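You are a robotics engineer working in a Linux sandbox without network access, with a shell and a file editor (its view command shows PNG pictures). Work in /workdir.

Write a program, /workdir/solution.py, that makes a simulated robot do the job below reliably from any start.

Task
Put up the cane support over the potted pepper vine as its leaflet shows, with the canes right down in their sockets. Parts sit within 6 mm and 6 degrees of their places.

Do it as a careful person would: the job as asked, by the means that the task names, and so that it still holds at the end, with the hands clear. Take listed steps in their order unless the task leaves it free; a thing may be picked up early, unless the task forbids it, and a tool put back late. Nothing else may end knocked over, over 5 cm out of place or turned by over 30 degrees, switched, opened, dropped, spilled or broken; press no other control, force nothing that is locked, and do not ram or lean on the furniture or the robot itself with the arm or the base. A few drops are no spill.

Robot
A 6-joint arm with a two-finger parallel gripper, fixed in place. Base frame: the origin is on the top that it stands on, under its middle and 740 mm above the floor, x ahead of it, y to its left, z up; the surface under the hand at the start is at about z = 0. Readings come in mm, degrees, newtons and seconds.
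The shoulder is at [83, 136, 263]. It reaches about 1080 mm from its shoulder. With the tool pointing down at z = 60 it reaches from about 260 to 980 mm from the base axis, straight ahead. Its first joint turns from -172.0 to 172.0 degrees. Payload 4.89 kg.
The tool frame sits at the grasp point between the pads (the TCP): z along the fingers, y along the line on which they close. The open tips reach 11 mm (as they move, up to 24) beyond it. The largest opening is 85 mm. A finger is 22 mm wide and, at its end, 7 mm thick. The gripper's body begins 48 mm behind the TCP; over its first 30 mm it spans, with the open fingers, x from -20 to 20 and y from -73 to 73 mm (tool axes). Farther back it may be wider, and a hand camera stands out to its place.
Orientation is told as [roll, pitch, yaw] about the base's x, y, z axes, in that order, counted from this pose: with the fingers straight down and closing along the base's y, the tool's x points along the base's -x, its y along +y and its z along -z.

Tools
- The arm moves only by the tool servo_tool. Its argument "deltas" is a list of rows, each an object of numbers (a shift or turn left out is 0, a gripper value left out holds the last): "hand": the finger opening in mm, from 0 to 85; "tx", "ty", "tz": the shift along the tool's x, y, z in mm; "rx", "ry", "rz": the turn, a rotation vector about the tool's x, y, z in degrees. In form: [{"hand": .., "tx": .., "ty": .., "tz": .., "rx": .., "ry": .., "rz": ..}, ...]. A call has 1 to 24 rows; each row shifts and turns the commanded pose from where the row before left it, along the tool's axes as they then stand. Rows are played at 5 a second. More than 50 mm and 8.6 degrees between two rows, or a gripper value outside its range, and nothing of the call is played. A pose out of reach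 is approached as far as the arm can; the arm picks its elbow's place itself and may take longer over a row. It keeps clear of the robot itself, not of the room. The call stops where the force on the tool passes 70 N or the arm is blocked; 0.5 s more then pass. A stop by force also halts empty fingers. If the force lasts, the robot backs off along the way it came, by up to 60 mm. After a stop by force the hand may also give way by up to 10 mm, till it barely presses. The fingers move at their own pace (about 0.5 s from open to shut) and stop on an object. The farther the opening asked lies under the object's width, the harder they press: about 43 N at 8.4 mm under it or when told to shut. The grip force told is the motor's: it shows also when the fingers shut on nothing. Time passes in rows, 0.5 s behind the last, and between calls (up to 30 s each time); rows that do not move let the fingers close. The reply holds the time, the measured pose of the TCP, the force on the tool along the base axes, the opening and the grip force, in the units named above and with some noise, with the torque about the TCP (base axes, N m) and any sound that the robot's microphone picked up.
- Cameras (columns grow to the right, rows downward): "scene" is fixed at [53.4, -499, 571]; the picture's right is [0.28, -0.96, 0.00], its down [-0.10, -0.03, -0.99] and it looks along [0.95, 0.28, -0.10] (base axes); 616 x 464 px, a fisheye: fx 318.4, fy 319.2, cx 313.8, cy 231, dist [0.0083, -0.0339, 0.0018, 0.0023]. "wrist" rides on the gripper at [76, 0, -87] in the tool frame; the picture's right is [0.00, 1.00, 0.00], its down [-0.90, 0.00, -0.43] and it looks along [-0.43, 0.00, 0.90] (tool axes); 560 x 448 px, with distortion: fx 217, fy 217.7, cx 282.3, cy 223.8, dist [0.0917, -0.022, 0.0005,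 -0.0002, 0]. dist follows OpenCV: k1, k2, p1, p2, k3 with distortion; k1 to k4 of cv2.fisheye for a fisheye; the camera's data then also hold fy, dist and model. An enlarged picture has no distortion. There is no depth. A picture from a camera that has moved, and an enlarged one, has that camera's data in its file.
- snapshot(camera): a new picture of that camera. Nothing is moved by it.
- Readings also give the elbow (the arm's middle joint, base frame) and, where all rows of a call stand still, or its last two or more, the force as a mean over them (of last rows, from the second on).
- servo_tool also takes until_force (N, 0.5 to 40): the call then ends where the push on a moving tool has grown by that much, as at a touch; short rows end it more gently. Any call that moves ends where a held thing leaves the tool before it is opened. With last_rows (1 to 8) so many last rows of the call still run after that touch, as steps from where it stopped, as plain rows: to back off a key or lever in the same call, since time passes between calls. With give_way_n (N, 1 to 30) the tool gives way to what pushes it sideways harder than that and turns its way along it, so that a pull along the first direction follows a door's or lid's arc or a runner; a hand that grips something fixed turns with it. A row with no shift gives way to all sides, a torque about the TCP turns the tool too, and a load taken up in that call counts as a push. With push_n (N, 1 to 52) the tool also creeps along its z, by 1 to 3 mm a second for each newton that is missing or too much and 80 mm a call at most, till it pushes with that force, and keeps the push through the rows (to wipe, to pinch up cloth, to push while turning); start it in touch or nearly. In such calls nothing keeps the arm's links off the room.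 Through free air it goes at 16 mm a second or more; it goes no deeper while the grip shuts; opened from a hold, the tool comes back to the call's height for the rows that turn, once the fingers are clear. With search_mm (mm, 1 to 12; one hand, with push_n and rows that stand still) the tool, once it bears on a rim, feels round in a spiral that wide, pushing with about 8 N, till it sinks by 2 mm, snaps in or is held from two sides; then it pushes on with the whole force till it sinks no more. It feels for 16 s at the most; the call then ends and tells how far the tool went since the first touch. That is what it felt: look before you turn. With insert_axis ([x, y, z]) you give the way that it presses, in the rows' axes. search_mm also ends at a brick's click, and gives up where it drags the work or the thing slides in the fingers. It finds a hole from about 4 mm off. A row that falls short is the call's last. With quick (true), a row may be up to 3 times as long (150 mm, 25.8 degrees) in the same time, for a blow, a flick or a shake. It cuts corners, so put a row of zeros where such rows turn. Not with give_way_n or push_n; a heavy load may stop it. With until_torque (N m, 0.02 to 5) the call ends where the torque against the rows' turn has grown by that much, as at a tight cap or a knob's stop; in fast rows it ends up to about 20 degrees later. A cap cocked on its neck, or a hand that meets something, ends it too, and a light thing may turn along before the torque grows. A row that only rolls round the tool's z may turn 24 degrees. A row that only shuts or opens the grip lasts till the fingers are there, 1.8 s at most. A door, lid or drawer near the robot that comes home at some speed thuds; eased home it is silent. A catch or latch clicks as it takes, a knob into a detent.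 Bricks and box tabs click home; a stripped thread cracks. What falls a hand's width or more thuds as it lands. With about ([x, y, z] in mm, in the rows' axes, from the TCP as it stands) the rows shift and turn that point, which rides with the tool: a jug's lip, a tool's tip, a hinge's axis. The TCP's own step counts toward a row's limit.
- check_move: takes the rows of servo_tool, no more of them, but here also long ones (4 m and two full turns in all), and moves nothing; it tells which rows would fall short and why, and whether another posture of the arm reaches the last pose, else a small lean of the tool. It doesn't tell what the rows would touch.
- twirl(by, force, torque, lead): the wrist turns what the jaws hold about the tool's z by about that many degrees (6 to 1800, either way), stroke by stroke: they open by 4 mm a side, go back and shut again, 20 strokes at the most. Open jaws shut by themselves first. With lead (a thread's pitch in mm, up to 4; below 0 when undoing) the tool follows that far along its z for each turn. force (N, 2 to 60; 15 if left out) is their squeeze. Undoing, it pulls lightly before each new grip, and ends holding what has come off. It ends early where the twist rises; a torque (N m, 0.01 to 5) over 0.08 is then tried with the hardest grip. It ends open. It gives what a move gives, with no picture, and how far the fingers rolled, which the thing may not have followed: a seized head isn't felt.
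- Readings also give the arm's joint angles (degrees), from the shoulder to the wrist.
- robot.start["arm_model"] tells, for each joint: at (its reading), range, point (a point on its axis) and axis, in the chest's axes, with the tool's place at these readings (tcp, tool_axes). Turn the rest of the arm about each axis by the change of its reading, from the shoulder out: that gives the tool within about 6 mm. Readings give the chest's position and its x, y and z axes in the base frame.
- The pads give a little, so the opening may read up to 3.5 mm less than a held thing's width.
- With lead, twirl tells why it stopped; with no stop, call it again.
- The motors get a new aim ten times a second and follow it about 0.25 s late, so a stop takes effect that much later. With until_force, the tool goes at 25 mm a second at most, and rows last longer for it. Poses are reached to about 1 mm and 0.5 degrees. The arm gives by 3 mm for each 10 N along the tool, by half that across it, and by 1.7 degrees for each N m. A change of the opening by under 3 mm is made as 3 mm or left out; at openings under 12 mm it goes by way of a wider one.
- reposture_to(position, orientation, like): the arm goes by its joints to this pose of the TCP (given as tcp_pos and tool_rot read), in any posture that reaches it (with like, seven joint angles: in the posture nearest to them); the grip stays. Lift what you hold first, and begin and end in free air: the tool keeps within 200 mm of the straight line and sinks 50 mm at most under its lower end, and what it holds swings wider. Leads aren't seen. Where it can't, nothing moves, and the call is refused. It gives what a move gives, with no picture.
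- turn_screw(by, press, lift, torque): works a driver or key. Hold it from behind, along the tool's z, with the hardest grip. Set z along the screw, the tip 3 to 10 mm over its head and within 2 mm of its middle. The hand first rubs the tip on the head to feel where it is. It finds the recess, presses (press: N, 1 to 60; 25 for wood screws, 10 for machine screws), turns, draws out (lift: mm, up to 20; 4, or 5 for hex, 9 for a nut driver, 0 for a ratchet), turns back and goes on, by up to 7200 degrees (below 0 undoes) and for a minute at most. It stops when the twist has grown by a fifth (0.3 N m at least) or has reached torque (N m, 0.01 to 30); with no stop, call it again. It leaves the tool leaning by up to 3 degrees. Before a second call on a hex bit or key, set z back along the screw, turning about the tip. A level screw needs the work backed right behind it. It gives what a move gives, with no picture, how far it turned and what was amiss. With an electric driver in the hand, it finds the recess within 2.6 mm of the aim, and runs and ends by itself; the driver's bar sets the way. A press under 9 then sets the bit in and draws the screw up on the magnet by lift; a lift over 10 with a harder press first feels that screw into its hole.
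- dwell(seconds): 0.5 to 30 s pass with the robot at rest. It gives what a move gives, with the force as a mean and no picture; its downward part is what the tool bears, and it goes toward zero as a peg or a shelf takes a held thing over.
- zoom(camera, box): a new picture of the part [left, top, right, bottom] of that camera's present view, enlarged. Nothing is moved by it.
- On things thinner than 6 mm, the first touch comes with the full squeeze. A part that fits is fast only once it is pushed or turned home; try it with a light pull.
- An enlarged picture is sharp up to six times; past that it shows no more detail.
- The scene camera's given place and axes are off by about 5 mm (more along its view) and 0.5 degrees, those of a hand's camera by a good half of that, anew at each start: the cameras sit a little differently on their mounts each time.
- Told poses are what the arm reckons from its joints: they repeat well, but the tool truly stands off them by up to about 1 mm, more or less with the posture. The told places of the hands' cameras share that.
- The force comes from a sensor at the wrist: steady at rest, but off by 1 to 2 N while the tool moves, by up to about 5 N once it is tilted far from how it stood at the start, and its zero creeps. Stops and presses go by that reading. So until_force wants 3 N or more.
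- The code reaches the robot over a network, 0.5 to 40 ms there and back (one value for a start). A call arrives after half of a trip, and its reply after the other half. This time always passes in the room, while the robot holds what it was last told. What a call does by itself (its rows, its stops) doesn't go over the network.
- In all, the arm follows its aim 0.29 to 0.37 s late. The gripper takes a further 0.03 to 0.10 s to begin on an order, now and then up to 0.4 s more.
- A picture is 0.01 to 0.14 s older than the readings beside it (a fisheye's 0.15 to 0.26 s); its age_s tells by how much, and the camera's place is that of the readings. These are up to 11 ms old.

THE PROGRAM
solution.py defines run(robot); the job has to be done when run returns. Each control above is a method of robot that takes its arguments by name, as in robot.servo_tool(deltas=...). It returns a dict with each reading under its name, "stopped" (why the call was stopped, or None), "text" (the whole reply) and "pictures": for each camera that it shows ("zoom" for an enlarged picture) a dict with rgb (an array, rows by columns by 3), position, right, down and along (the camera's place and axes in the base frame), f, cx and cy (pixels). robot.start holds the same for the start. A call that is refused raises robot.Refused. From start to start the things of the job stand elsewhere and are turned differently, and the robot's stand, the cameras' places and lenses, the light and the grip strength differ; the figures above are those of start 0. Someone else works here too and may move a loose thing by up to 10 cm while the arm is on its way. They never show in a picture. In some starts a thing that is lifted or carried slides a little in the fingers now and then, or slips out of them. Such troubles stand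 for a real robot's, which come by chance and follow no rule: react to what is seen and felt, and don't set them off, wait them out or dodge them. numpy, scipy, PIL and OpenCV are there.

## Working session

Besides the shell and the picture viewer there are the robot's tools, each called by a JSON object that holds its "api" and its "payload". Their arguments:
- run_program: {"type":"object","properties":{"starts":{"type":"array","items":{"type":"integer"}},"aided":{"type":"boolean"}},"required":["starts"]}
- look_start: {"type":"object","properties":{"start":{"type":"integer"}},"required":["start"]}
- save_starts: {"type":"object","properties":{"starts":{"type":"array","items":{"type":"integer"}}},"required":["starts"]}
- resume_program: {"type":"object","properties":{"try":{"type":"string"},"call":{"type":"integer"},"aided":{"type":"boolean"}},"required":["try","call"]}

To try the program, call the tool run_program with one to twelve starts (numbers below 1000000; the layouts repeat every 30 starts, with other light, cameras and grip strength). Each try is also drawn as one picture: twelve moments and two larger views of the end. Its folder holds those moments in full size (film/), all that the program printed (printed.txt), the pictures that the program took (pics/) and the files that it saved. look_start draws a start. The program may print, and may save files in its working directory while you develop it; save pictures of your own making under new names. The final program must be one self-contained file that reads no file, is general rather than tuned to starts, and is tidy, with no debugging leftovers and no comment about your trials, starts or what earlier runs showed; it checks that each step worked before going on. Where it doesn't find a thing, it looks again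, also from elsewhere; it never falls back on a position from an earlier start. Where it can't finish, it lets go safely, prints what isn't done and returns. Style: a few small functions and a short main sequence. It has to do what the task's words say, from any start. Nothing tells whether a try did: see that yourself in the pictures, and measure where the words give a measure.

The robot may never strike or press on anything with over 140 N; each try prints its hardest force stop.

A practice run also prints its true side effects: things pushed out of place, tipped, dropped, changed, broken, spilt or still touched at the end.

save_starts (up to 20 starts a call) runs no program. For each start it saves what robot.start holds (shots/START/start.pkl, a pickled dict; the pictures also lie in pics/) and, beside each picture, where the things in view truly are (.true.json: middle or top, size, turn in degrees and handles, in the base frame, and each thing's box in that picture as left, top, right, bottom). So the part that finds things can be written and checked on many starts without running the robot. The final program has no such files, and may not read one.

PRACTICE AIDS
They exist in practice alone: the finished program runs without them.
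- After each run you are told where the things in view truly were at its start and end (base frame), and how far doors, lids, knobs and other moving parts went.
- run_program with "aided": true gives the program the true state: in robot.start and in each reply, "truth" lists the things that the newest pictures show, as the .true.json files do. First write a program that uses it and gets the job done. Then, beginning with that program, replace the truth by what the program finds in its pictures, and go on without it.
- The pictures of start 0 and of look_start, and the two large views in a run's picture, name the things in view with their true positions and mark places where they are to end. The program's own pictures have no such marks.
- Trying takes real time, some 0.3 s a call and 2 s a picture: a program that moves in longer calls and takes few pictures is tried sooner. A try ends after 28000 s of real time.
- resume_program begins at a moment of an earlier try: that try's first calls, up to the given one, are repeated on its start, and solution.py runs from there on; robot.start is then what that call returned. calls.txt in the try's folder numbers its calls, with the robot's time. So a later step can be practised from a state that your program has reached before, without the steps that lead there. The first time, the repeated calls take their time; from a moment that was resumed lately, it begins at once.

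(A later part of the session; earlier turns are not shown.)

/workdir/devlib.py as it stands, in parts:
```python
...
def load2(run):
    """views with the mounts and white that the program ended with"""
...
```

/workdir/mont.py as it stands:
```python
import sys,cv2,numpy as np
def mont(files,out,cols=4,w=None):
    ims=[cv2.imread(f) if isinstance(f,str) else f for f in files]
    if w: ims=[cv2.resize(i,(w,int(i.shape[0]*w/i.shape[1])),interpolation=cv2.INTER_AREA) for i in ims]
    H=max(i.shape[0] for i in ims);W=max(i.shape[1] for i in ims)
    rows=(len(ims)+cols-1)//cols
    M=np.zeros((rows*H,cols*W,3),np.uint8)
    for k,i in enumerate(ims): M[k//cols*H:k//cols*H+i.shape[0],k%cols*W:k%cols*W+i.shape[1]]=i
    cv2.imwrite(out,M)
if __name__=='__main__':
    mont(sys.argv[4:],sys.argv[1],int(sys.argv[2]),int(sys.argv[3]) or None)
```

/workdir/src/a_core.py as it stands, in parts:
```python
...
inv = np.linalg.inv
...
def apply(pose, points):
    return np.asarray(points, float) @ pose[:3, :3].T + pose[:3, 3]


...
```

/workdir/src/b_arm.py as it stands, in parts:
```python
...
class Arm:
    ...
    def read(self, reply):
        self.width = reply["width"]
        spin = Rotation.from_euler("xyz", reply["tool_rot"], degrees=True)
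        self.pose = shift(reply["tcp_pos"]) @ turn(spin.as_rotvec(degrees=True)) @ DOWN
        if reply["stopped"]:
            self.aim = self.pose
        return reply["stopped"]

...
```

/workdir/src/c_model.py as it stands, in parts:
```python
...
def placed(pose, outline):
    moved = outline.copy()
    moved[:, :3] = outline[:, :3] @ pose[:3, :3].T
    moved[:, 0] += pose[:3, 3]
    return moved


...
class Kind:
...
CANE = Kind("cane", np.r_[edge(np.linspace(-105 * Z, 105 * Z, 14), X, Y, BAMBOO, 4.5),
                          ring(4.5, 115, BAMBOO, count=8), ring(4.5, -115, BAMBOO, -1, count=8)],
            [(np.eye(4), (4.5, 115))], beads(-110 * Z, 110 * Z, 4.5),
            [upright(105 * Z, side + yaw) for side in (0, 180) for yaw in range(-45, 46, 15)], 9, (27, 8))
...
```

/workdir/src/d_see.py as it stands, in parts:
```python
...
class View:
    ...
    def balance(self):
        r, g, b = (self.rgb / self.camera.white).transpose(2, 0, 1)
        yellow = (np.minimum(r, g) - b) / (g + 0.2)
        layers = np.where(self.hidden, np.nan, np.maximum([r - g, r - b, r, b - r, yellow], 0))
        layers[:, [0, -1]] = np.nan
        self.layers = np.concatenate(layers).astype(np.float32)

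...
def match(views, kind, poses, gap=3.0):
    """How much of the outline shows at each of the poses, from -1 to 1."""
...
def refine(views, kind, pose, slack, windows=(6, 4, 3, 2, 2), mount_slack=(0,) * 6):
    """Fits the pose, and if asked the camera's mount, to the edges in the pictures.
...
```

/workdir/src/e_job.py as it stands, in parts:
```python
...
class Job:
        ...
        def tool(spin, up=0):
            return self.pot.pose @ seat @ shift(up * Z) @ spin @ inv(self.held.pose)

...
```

View /workdir/pics/m1.png

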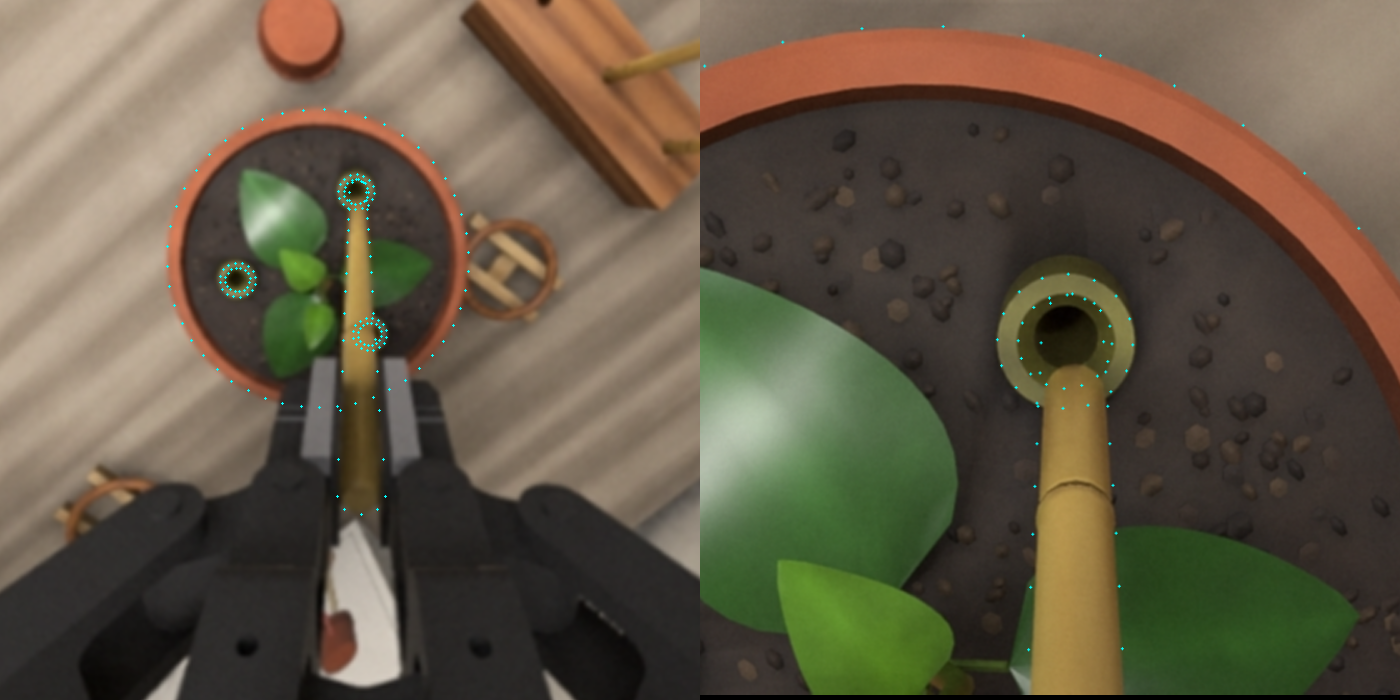

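```bash
cd /workdir; python3 - <<'E'
s=open('src/d_see.py').read()
s=s.replace("yellow = (np.minimum(r, g) - b) / (g + 0.2)","yellow = (g - b - 1.5 * np.abs(r - 1.12 * g)) / (g + 0.2)")
open('src/d_see.py','w').write(s)
E
cat > t3.py <<'E'
from devlib import *
np.set_printoptions(precision=2,suppress=True)
cam,V=load2('023')
ims=[]
for idx in ([17],[18,19],[20,21],[18],[19]):
    vs=[V[i] for i in idx]
    s=vs[0].s; held=V[17].s['held'][1]; tool=s['pose']
    in_tool=Kind('',placed(held,CANE.outline),[])
    p=refine(vs,in_tool,tool,(1.5,.5,3,1,2,1),(8,6,4,3,2,2)); h2=inv(tool)@p@held
    print(idx,'held',h2[:3,3],h2[:3,2]*57,'tip',apply(h2,-115*Z),'err',(tool@h2)[:3,3]-[t['centre'] for t in s['truth'] if 'bamboo' in t['name']][0],match(vs,CANE,tool@h2))
def lay(v,k,g=500):
    im=cv2.cvtColor(np.clip(np.nan_to_num(v.layers[k*448:(k+1)*448])*g,0,255).astype(np.uint8),cv2.COLOR_GRAY2BGR); im[v.hidden>0]=(90,0,0); return im
mont([cv2.resize(lay(V[i],4)[100:380,140:420],None,fx=1.6,fy=1.6) for i in (15,17,18)]+[lay(V[19],4)[:,56:504]],'pics/m1.png',4,370)
for i,(u,w) in ((19,(300,300)),(19,(320,225)),(19,(430,380))): print(V[i].rgb[w-3:w+3,u-3:u+3].mean((0,1))/cam.white)
E
python3 t3.py
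```

```text
[17] held [ -3.44   0.19 105.47] [  1.83  -0.19 -56.97] tip [ -7.13   0.58 220.41] err [-0.19 -0.12  0.27] [1.]
[18, 19] held [ -1.82  -0.11 105.16] [  0.94  -0.19 -56.99] tip [ -3.71   0.28 220.14] err [1.12 0.76 0.87] [0.93]
[20, 21] held [  0.96   0.02 105.12] [ -0.49  -0.1  -57.  ] tip [  1.94   0.22 220.11] err [3.11 3.15 0.96] [0.96]
[18] held [ -0.13  -0.41 105.13] [  0.07   0.07 -57.  ] tip [ -0.26  -0.55 220.13] err [1.97 2.21 1.21] [1.]
[19] held [ -1.87  -0.07 104.88] [  0.92  -0.17 -56.99] tip [ -3.72   0.29 219.87] err [1.07 0.67 1.14] [0.79]Traceback (most recent call last):
  File "/workdir/t3.py", line 13, in <module>
    mont([cv2.resize(lay(V[i],4)[100:380,140:420],None,fx=1.6,fy=1.6) for i in (15,17,18)]+[lay(V[19],4)[:,56:504]],'pics/m1.png',4,370)
                                                                                            ~~~^^^^^^^^^
  File "/workdir/t3.py", line 12, in lay
    im=cv2.cvtColor(np.clip(np.nan_to_num(v.layers[k*448:(k+1)*448])*g,0,255).astype(np.uint8),cv2.COLOR_GRAY2BGR); im[v.hidden>0]=(90,0,0); return im
                                                                                                                    ~~^^^^^^^^^^^^
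IndexError: boolean index did not match indexed array along axis 0; size of axis is 433 but size of corresponding boolean axis is 445
```

View /workdir/pics/m1.png

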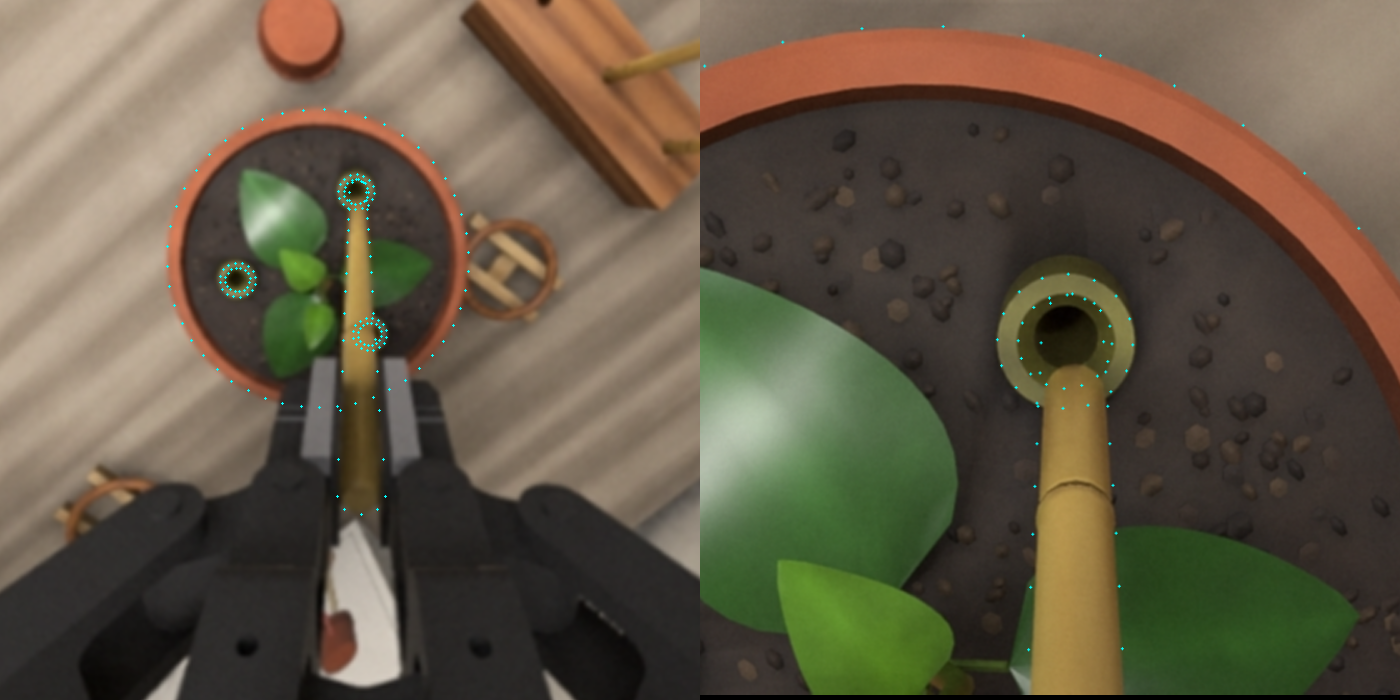

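```bash
cd /workdir && cat mk.sh && wc -l src/*.py dev_tail.py devlib.py && cat src/a_core.py src/b_arm.py
```

```text
cd /workdir; cat src/*.py > solution.py; [ "$1" = final ] || cat dev_tail.py >> solution.py; python3 -c "import solution"
   96 src/a_core.py
  124 src/b_arm.py
  113 src/c_model.py
  165 src/d_see.py
  245 src/e_job.py
   42 dev_tail.py
   43 devlib.py
  828 total
"""Puts up the cane support over the pepper vine: three canes, large hoop, small hoop, cap.

Lengths are in mm, angles in degrees, poses are 4 x 4 matrices in the base frame.
"""
from dataclasses import dataclass
from itertools import product

import cv2
import numpy as np
from scipy.ndimage import gaussian_filter1d
from scipy.spatial.distance import cdist
from scipy.spatial.transform import Rotation

X, Y, Z = np.eye(3)
inv = np.linalg.inv


class Trouble(Exception):
    """A step didn't go as it should."""


# ---------------------------------------------------------------- geometry

def unit(v):
    return v / (np.linalg.norm(v, axis=-1, keepdims=True) + 1e-12)


def heading(angle):
    angle = np.radians(angle)
    return np.stack([np.cos(angle), np.sin(angle), 0 * angle], -1)


def bearing(v):
    return np.degrees(np.arctan2(v[1], v[0]))


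def angle_between(a, b):
    return np.degrees(np.arccos(np.clip(unit(a) @ unit(b), -1, 1)))


def shift(v):
    pose = np.eye(4)
    pose[:3, 3] = v
    return pose


def turn(rotvec):
    pose = np.eye(4)
    pose[:3, :3] = Rotation.from_rotvec(rotvec, degrees=True).as_matrix()
    return pose


def rotvec(pose):
    return Rotation.from_matrix(pose[:3, :3]).as_rotvec(degrees=True)


def apply(pose, points):
    return np.asarray(points, float) @ pose[:3, :3].T + pose[:3, 3]


def apart(a, b):
    return np.linalg.norm(a[:3, 3] - b[:3, 3])


DOWN = turn(180 * Y)  # the tool's axes with the fingers straight down
MIN_BEND = 20  # of the elbow


def upright(position, yaw):
    return shift(position) @ turn(yaw * Z) @ DOWN


def beads(start, end, radius):
    """Balls (x, y, z, radius) that fill a rounded bar."""
    count = int(np.linalg.norm(np.subtract(end, start)) / radius) + 2
    return np.c_[np.linspace(start, end, count), np.full(count, radius)]


def distance(solid, points):
    """From a box (pose, 3 half sizes) or a cylinder (pose, radius and half height)."""
    pose, size = solid
    local = np.abs((points - pose[:3, 3]) @ pose[:3, :3])
    if len(size) == 2:
        local = np.c_[np.hypot(local[:, 0], local[:, 1]), local[:, 2]]
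    local -= size
    return np.linalg.norm(np.maximum(local, 0), axis=1) + np.minimum(local.max(1), 0)


def between(a, b, step):
    """Poses along the straight way from a to b."""
    return [shift(t * (b - a)[:3, 3]) @ a @ turn(t * rotvec(inv(a) @ b))
            for t in np.linspace(0, 1, int(apart(a, b) / step) + 2)]


def spins(span, step):
    return [turn(angle * Z) for angle in np.arange(0, span, step)]


# ---------------------------------------------------------------- the arm

class Arm:
    """Moves the tool and knows where the arm's links are."""

    def __init__(self, robot):
        self.robot = robot
        self.read(robot.start)
        self.aim = self.pose
        model = robot.start["arm_model"]
        point = np.array(model["point"]) + robot.start["chest position"]
        self.hub = point[0]
        self.sideways = (point - self.hub) @ model["axis"][1]
        self.upper = np.linalg.norm(np.cross(point[3] - point[1], model["axis"][1]))
        self.fore = np.linalg.norm(point[4] - point[3])
        self.wrist = (point[5] - point[6]) @ model["axis"][5]
        self.hand = (np.array(model["tcp"]) - model["point"][5]) @ model["axis"][6]
        self.limits = np.delete(model["range"], 2, axis=0) + [4, -4]

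    def read(self, reply):
        self.width = reply["width"]
        spin = Rotation.from_euler("xyz", reply["tool_rot"], degrees=True)
        self.pose = shift(reply["tcp_pos"]) @ turn(spin.as_rotvec(degrees=True)) @ DOWN
        if reply["stopped"]:
            self.aim = self.pose
        return reply["stopped"]

    def joints(self, pose):
        """The joint angles for a tool pose; out of reach, the arm is stretched toward it."""
        last = pose[:3, 3] - self.hand * pose[:3, 2] - self.hub
        span = max(np.hypot(*last[:2]), self.sideways[6])
        q1 = bearing(last) - np.degrees(np.arcsin(self.sideways[6] / span))
        ahead, side = heading(q1), heading(q1 + 90)
        link = unit(np.cross(pose[:3, 2], side))
        out, up = (last - self.wrist * link) @ np.c_[ahead, Z]
        a, b, c = self.upper, self.fore, np.hypot(out, up)
        q3, at_shoulder = np.degrees(np.arccos(np.clip(
            [(c * c - a * a - b * b) / (2 * a * b), (a * a + c * c - b * b) / (2 * a * c)], -1, 1)))
        q2 = np.degrees(np.arctan2(out, up)) - at_shoulder
        q4 = q2 + q3 + np.degrees(np.arctan2(link[2], link @ ahead))
        q6 = np.degrees(np.arctan2(link @ pose[:3, 1], -link @ pose[:3, 0]))
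        return np.array([q1, q2, q3, q4, angle_between(pose[:3, 2], side), q6])

    def posture(self, q):
        """The tool pose at these joint angles, and the line that the links follow."""
        ahead, side = heading(q[0]), heading(q[0] + 90)
        upper, fore, link = (heading(a) @ [Z, ahead, side]
                             for a in (q[1], q[1] + q[2], q[1] + q[2] + 90 - q[3]))
        shoulder = self.hub + self.sideways[1] * side
        elbow = self.hub + self.sideways[3] * side + self.upper * upper
        first = elbow + self.fore * fore
        middle = first + (self.sideways[5] - self.sideways[4]) * side
        last = middle + self.wrist * link
        z = heading(q[4]) @ [side, np.cross(side, link), link]
        x = heading(q[5]) @ [-link, np.cross(link, z), z]
        pose = shift(last + self.hand * z)
        pose[:3, :3] = np.c_[x, np.cross(z, x), z]
        return pose, [self.hub - 90 * Z, self.hub, shoulder, shoulder + self.upper * upper,
                      elbow, first, middle, last]

    def reaches(self, pose):
        q = self.joints(pose)
        return q[2] > MIN_BEND and np.all((self.limits[:, 0] < q) & (q < self.limits[:, 1]))

    def raised(self, pose, height):
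        """The pose taken straight up toward that height, as far as the arm reaches."""
        while pose[2, 3] < height - 1:
            higher = shift(min(10, height - pose[2, 3]) * Z) @ pose
            if self.joints(higher)[2] < MIN_BEND:
                break
            pose = higher
        return pose

    def facing(self, position, twist=0):
        """Fingers down at this place, with the last joint at that angle."""
        return upright(position, self.joints(upright(position, 0))[0] - twist)

    def play(self, corners, step=45, **guard):
        """Goes through the poses in straight lines. Returns why it stopped, if it did."""
        rows, at = [], self.aim
        for corner in corners:
            way, spin = corner[:3, 3] - at[:3, 3], rotvec(inv(at) @ corner)
            count = int(max(np.linalg.norm(way) / step, np.linalg.norm(spin) / 8)) + 1
            for _ in range(count):
                values = np.r_[way @ at[:3, :3], spin] / count
                rows.append(dict(zip(("tx", "ty", "tz", "rx", "ry", "rz"), values.tolist())))
                at = shift(way / count) @ at @ turn(spin / count)
        self.aim = at
        for first in range(0, len(rows), 24):
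            stopped = self.read(self.robot.servo_tool(deltas=rows[first:first + 24], **guard))
            if stopped:
                return stopped

    def move(self, *corners, step=45):
        stopped = self.play(corners, step)
        if stopped:
            raise Trouble(f"a move was stopped ({stopped})")

    def route(self, goal, height):
        """Up to that height, across by the joints, and down to the goal."""
        ends = self.raised(self.aim, height), self.raised(goal, height)
        start, end = map(self.joints, ends)
        way = np.linalg.norm(ends[1][:3, 3] - ends[0][:3, 3])
        count = int(max(way / 38, np.abs(end - start)[[0, 5]].sum() / 7)) + 2
        across = [self.posture(q)[0] for q in np.linspace(start, end, count)[1:-1]]
        return [ends[0], *across, ends[1], goal]

    def gaps(self, pose, balls, solids):
        """How far the hand (as balls) and the links stay from each solid, and from each other."""
        line = self.posture(self.joints(pose))[1]
        links = [beads(a, b, 60) for a, b in zip(line, line[1:])]
        hand, inner = np.c_[apply(pose, balls[:, :3]), balls[:, 3]], np.concatenate(links[:-2])
        body = np.concatenate([hand, *links])
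        return [(distance(solid, body[:, :3]) - body[:, 3]).min() for solid in solids] + [
            (cdist(hand[:, :3], inner[:, :3]) - hand[:, 3:] - inner[:, 3]).min()]

    def grip(self, opening):
        self.read(self.robot.servo_tool(deltas=[{"hand": float(opening)}]))

    def settle(self):
        self.read(self.robot.dwell(seconds=0.5))
        self.aim = self.pose
```

```bash
cd /workdir && cat src/c_model.py src/d_see.py
```

```text
# ---------------------------------------------------------------- shapes of the things

# What sets a thing off from its ground: a layer of the picture, and the least step in it.
CLAY, RATTAN, WOOD, BAMBOO, SLEEVE, PAPER = (0, .15), (0, .08), (1, .12), (4, .1), (2, .15), (3, .1)


def edge(points, face, other_face, looks, radius=0):
    """Outline rows: points on an edge and the normals of its two faces, or a tube's axis."""
    points, a, b, rest = np.broadcast_arrays(points, face, other_face, [radius, *looks])
    return np.r_[np.stack([points, a, b, rest], 1), np.stack([points, b, a, rest], 1)]


def ring(radius, z, looks, end=1, wall=(1, 0), tube=0, count=24):
    """A round edge between an end face (up or down) and a wall (normal: outward, upward)."""
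    out = heading(np.arange(count) * 360 / count)
    return edge(radius * out + z * Z, end * Z, wall[0] * out + wall[1] * Z, looks, tube)


def block(size, looks, count=6):
    """The edges of a box with these half sizes."""
    rows = []
    for k, i, j in product(range(3), (-1, 1), (-1, 1)):
        along, a, b = np.roll(np.eye(3), k, axis=0) * [[1], [i], [j]]
        ticks = np.linspace(-0.8, 0.8, int(count * size @ along / max(size)) + 2)
        rows.append(edge((a + b + np.outer(ticks, along)) * size, a, b, looks))
    return np.concatenate(rows)


def placed(pose, outline):
    moved = outline.copy()
    moved[:, :3] = outline[:, :3] @ pose[:3, :3].T
    moved[:, 0] += pose[:3, 3]
    return moved


@dataclass(eq=False)
class Kind:
    name: str
    outline: np.ndarray
    solids: list
    balls: np.ndarray = None  # its shape while it is carried
    grips: list = None        # tool poses in its own frame
    width: float = 0          # between the pads
    play: tuple = (0, 0)      # how much wider the fingers open to take it, and to let it go


@dataclass(eq=False)
class Thing:
    kind: Kind
    pose: np.ndarray


def hoop_kind(name, radius, lean):
    """Pinched by its wall, with the hand leaning outward to stay off the canes."""
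    grips = [spin @ shift(radius * X) @ turn(lean * Y) @ upright(17 * Z, side)
             for spin in spins(360, 7.5) for side in (-90, 90)]
    return Kind(name, ring(radius, 0, RATTAN, tube=3.5), [(np.eye(4), (radius + 3.5, 3.5))],
                np.c_[radius * heading(np.arange(0, 360, 15)), np.full(24, 3.5)], grips, 7, (15, 11))


def rest_kind(spread, length):
    bars = [shift([x, 0, 6]) for x in (-spread, spread)]
    line = edge(np.linspace([0, -length, 3], [0, length, 3], 8), X, Z, WOOD, 4.8)
    return Kind("rest", np.concatenate([placed(bar, line) for bar in bars]),
                [(bar, (5, length + 4, 6)) for bar in bars])


SOCKETS = [turn(120 * k * Z) @ shift([50.5, 0, 85.2]) @ turn(-12 * Y) for k in range(3)]
SOCKET_DEPTH = 56.5
MOUTH = np.r_[ring(10.4, 0, SLEEVE, wall=(0.2, -1), count=16)[:16],
              ring(7.2, 0, SLEEVE, wall=(-0.2, -1), count=16)[:16]]
RIM = ring(92, 80, CLAY, count=48)[:48]
SLANT = shift(-96 * Y) @ turn(-27 * X) @ shift(148 * Z)

POT_RIM = Kind("pot", RIM[::2], [])
POT = Kind("pot", np.concatenate([RIM] + [placed(s, MOUTH) for s in SOCKETS]),
           [(shift(42 * Z), (93, 42)), (shift(125 * Z), (20, 42))])
CANE = Kind("cane", np.r_[edge(np.linspace(-105 * Z, 105 * Z, 14), X, Y, BAMBOO, 4.5),
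                          ring(4.5, 115, BAMBOO, count=8), ring(4.5, -115, BAMBOO, -1, count=8)],
            [(np.eye(4), (4.5, 115))], beads(-110 * Z, 110 * Z, 4.5),
            [upright(105 * Z, side + yaw) for side in (0, 180) for yaw in range(-45, 46, 15)], 9, (27, 8))
LARGE = hoop_kind("large hoop", 47.5, 27)
SMALL = hoop_kind("small hoop", 34.5, 31)
CAP = Kind("cap", np.r_[ring(22, 16.5, CLAY, wall=(1, 0.4)), ring(29.5, -16.5, CLAY, -1),
                        ring(29.5, -8.5, CLAY, wall=(1, -1), count=12)], [(np.eye(4), (30, 16.5))],
           np.c_[15 * heading(np.arange(0, 360, 45)), np.full(8, 15)],
           [spin @ upright(5.5 * Z, 0) for spin in spins(360, 15)], 59, (26, 20))
HOLDER = Kind("holder", block(np.array([30, 95, 22.5]), RATTAN), [(np.eye(4), (33, 98, 24))])
LEAFLET = Kind("leaflet", placed(SLANT, block(np.array([210, 1, 148]), PAPER)),
               [(SLANT @ shift(30 * Y), (225, 42, 165)),
                (shift(200 * Y), (2000, 110, 2000))])  # the wall behind it
RESTS = {LARGE: rest_kind(22, 54), SMALL: rest_kind(16, 41)}
FIXTURES = [(shift(-500 * Z), (5000, 500)), (shift([22, -48, 50]), (138, 172, 52))]  # table, plinth

# Where the parts' middles belong, in the pot's frame.
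CANE_SEATS = [socket @ shift((115 - SOCKET_DEPTH) * Z) for socket in SOCKETS]
LARGE_SEAT, SMALL_SEAT, CAP_SEAT = shift(131 * Z), shift(191 * Z), shift(243.5 * Z)


def hand_shape(opening):
    """The gripper and its camera as balls in the tool frame."""
    h = opening / 2
    tip = np.sqrt(57.2 ** 2 - (h - 5) ** 2) - 33
    knuckle, bend, hinge = [h + 9.5, tip - 45], [h + 29.5, tip - 50], [58 + h / 3, -65 - h / 2]
    finger = np.concatenate(
        [beads([x, h + 3.5, tip - 34], [x, h + 3.5, tip - 3.5], 3.5) for x in (-7.5, 0, 7.5)]
        + [beads([x, *knuckle], [x, 13, -79], 6) for x in (-13, 0, 13)]
        + [beads([0, *a], [0, *b], 7.5) for a, b in (([h + 7, tip - 13], knuckle), (knuckle, bend),
                                                     (bend, hinge), (hinge, [32, -85]))])
    return np.r_[finger, finger * [1, -1, 1, 1], beads([0, -15, -71], [0, 15, -71], 20),
                 beads([-42, 0, -103], [85, 0, -101], 21), beads(-125 * Z, -200 * Z, 42)]


# ---------------------------------------------------------------- seeing

class Camera:
    """The wrist camera: where it sits on the tool, and how it renders the table's colour."""

    def __init__(self, arm):
        self.arm = arm
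        told = arm.robot.start["pictures"]["wrist"]
        axes = Rotation.from_matrix(np.c_[told["right"], told["down"], told["along"]])
        self.mount = inv(arm.pose) @ shift(told["position"]) @ turn(axes.as_rotvec(degrees=True))
        self.lens, self.white = told, None

    def look(self, at=None, span=100):
        """A whole picture, or an enlarged one of so many mm around a point."""
        robot, lens = self.arm.robot, self.lens
        self.arm.settle()
        if at is None:
            return View(self, robot.snapshot(camera="wrist")["pictures"]["wrist"])
        point = apply(inv(self.arm.pose @ self.mount), at)
        size = np.array(lens["rgb"].shape[1::-1])
        half = size / 2 * np.clip(span * lens["f"] / point[2] / size[1], 1 / 6, 1)
        middle = np.clip(lens["f"] * point[:2] / point[2] + [lens["cx"], lens["cy"]],
                         half, size - half)
        box = np.r_[np.ceil(middle - half), middle + half].astype(int).tolist()
        return View(self, robot.zoom(camera="wrist", box=box)["pictures"]["zoom"])


class View:
    """One picture, undistorted and split into colours, with the gripper blanked out."""

    def __init__(self, camera, picture):
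        self.camera, self.tool, self.f = camera, camera.arm.pose, picture["f"]
        self.matrix = np.array([[self.f, 0, picture["cx"]],
                                [0, picture.get("fy", self.f), picture["cy"]], [0, 0, 1]])
        rgb = cv2.GaussianBlur(picture["rgb"].astype(np.float32), (0, 0), 0.6)
        if "dist" in picture:
            maps = cv2.initUndistortRectifyMap(self.matrix, picture["dist"], None, self.matrix,
                                               rgb.shape[1::-1], cv2.CV_32FC1)
            rgb = cv2.remap(rgb, *maps, cv2.INTER_LINEAR, borderValue=(np.nan,) * 3)
        self.rgb, self.hidden = rgb, np.zeros(rgb.shape[:2], np.uint8)
        corners = np.array(list(product((-1.1, 1.1), repeat=3)))
        for ball in hand_shape(camera.arm.width):
            cube = apply(inv(camera.mount), ball[:3] + ball[3] * corners)
            if cube[:, 2].min() > 10:
                cv2.fillConvexPoly(self.hidden, cv2.convexHull(self.pixels(cube).astype(np.int32)), 1)
        if camera.white is None:
            camera.white = np.nanmedian(rgb[self.hidden == 0], axis=0)
        self.balance()

    def balance(self):
        r, g, b = (self.rgb / self.camera.white).transpose(2, 0, 1)
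        yellow = (g - b - 1.5 * np.abs(r - 1.12 * g)) / (g + 0.2)
        layers = np.where(self.hidden, np.nan, np.maximum([r - g, r - b, r, b - r, yellow], 0))
        layers[:, [0, -1]] = np.nan
        self.layers = np.concatenate(layers).astype(np.float32)

    def pixels(self, points):
        uvw = points @ self.matrix.T.astype(points.dtype)
        return uvw[..., :2] / np.maximum(uvw[..., 2:], 1)

    def sample(self, layer, points):
        height, width = self.hidden.shape
        uv = np.clip(self.pixels(points), (-1, 0), (width, height - 1)).astype(np.float32)
        uv[..., 1] += layer * height
        return cv2.remap(self.layers, uv, None, cv2.INTER_LINEAR, borderValue=np.nan)

    def silhouette(self, outline, poses):
        """For each pose: the outline's points and outward directions in the camera's frame,
        and which of them lie on the silhouette."""
        local = (inv(self.tool @ self.camera.mount) @ poses).astype(np.float32)
        outline = outline.astype(np.float32)
        points, a, b = (outline[:, k] @ local[:, :3, :3].transpose(0, 2, 1) for k in range(3))
        points += local[:, None, :3, 3]
        toward_a, toward_b = (np.einsum("...k,...k", points, n) for n in (a, b))
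        out, radius = unit(a * toward_b[..., None] - b * toward_a[..., None]), outline[:, 3, 0]
        return points + radius[:, None] * out, out, (radius > 0) | (toward_a < 0) & (toward_b > 0)


def match(views, kind, poses, gap=3.0):
    """How much of the outline shows at each of the poses, from -1 to 1."""
    total = seen = due = 0
    _, layer, least = kind.outline[:, 3].T
    for view in views:
        points, out, shown = view.silhouette(kind.outline, np.reshape(poses, (-1, 4, 4)))
        step = view.sample(layer, points - gap * out) - view.sample(layer, points + gap * out)
        due += shown.sum(1)
        shown &= np.isfinite(step)
        seen += shown.sum(1)
        total += np.where(shown, np.clip(step / least, -1, 1), 0).sum(1)
    return total / np.maximum(seen, 0.6 * due + 1)


def grid(around, reach, step, turns=(np.eye(4),)):
    """Poses spread over a level disc around a point, in each of the turns."""
    ticks = np.arange(-(reach // step), reach // step + 1) * step
    places = np.array([(x, y, 0) for x, y in product(ticks, ticks) if np.hypot(x, y) <= reach])
    poses = np.repeat(np.array(turns, np.float32), len(places), axis=0)
    poses[:, :3, 3] += np.tile(places + around, (len(turns), 1))
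    return poses


def search(views, kind, poses, gap=3.0, count=1, spacing=25):
    """The best matching few of the poses."""
    poses = np.asarray(poses)
    scores = np.concatenate([match(views, kind, poses[k:k + 2000], gap)
                             for k in range(0, len(poses), 2000)])
    best = []
    for _ in range(count):
        best.append(poses[scores.argmax()].astype(float))
        scores[np.linalg.norm(poses[:, :3, 3] - best[-1][:3, 3], axis=1) < spacing] = -1
    return best


def misses(view, kind, pose, window):
    """How far outward the picture's edges lie from the outline, and what would move them."""
    points, out, shown = (a[0] for a in view.silhouette(kind.outline, pose[None]))
    points, out = points[shown].astype(float), out[shown].astype(float)
    _, layer, least = kind.outline[shown, 3].T
    pixel = np.linalg.norm(points, axis=1) / view.f
    ticks = np.linspace(-1, 1, 41)
    offsets = ticks * np.maximum(window, 2.5 * pixel)[:, None]
    if not len(points):
        return np.empty((0, 14))
    profile = view.sample(layer[:, None], points[:, None] + offsets[..., None] * out[:, None])
    fall = np.nan_to_num(-gaussian_filter1d(profile, 2, order=1, mode="nearest"))
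    peak = 1 + (fall * (1 - 0.5 * ticks ** 2))[:, 1:-1].argmax(1)
    near = np.where(np.abs(np.arange(41) - peak[:, None]) <= 6, np.maximum(fall, 0), 0)
    miss = (near ** 2 * offsets).sum(1) / ((near ** 2).sum(1) + 1e-12)
    good = (near.sum(1) > 0.6 * least) & np.isfinite(profile[:, 8:-8]).all(1)
    back = inv(pose) @ view.tool @ view.camera.mount
    own_points, own_out = apply(back, points), out @ back[:3, :3].T
    return np.c_[own_out, np.radians(np.cross(own_points, own_out)),
                 -out, -np.radians(np.cross(points, out)), miss, 0.3 + 0.6 * pixel][good]


def refine(views, kind, pose, slack, windows=(6, 4, 3, 2, 2), mount_slack=(0,) * 6):
    """Fits the pose, and if asked the camera's mount, to the edges in the pictures.

    slack: how far the pose may well be off along and about its own axes.
    """
    slack, total, camera = np.r_[slack, mount_slack], np.zeros(12), views[0].camera
    for window in windows:
        rows = np.concatenate([misses(view, kind, pose, window) for view in views])
        effect, miss, noise = rows[:, :12] * slack, rows[:, 12], rows[:, 13]
        step = np.zeros(12)
        for spread in (1, 0.5, 0.25, 0.12):
            left = (miss - effect @ step) / np.maximum(noise, spread * window)
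            weight = effect.T / noise ** 2 / (1 + left ** 2)
            step = np.linalg.solve(weight @ effect + np.eye(12), weight @ miss - total)
        total += step
        step *= slack
        pose = pose @ shift(step[:3]) @ turn(step[3:6])
        camera.mount = camera.mount @ shift(step[6:9]) @ turn(step[9:])
    return pose


def locate(views, kind, poses, step, slack, tries=3):
    """The pose that fits best, out of the likeliest few on a grid of that step, and its match."""
    windows = np.geomspace(1.5 * step, 2, 5)
    found = [refine(views, kind, pose, slack, windows)
             for pose in search(views, kind, poses, max(3, 0.8 * step), tries, 2.5 * step)]
    scores = match(views, kind, found)
    return found[scores.argmax()], scores.max()
```

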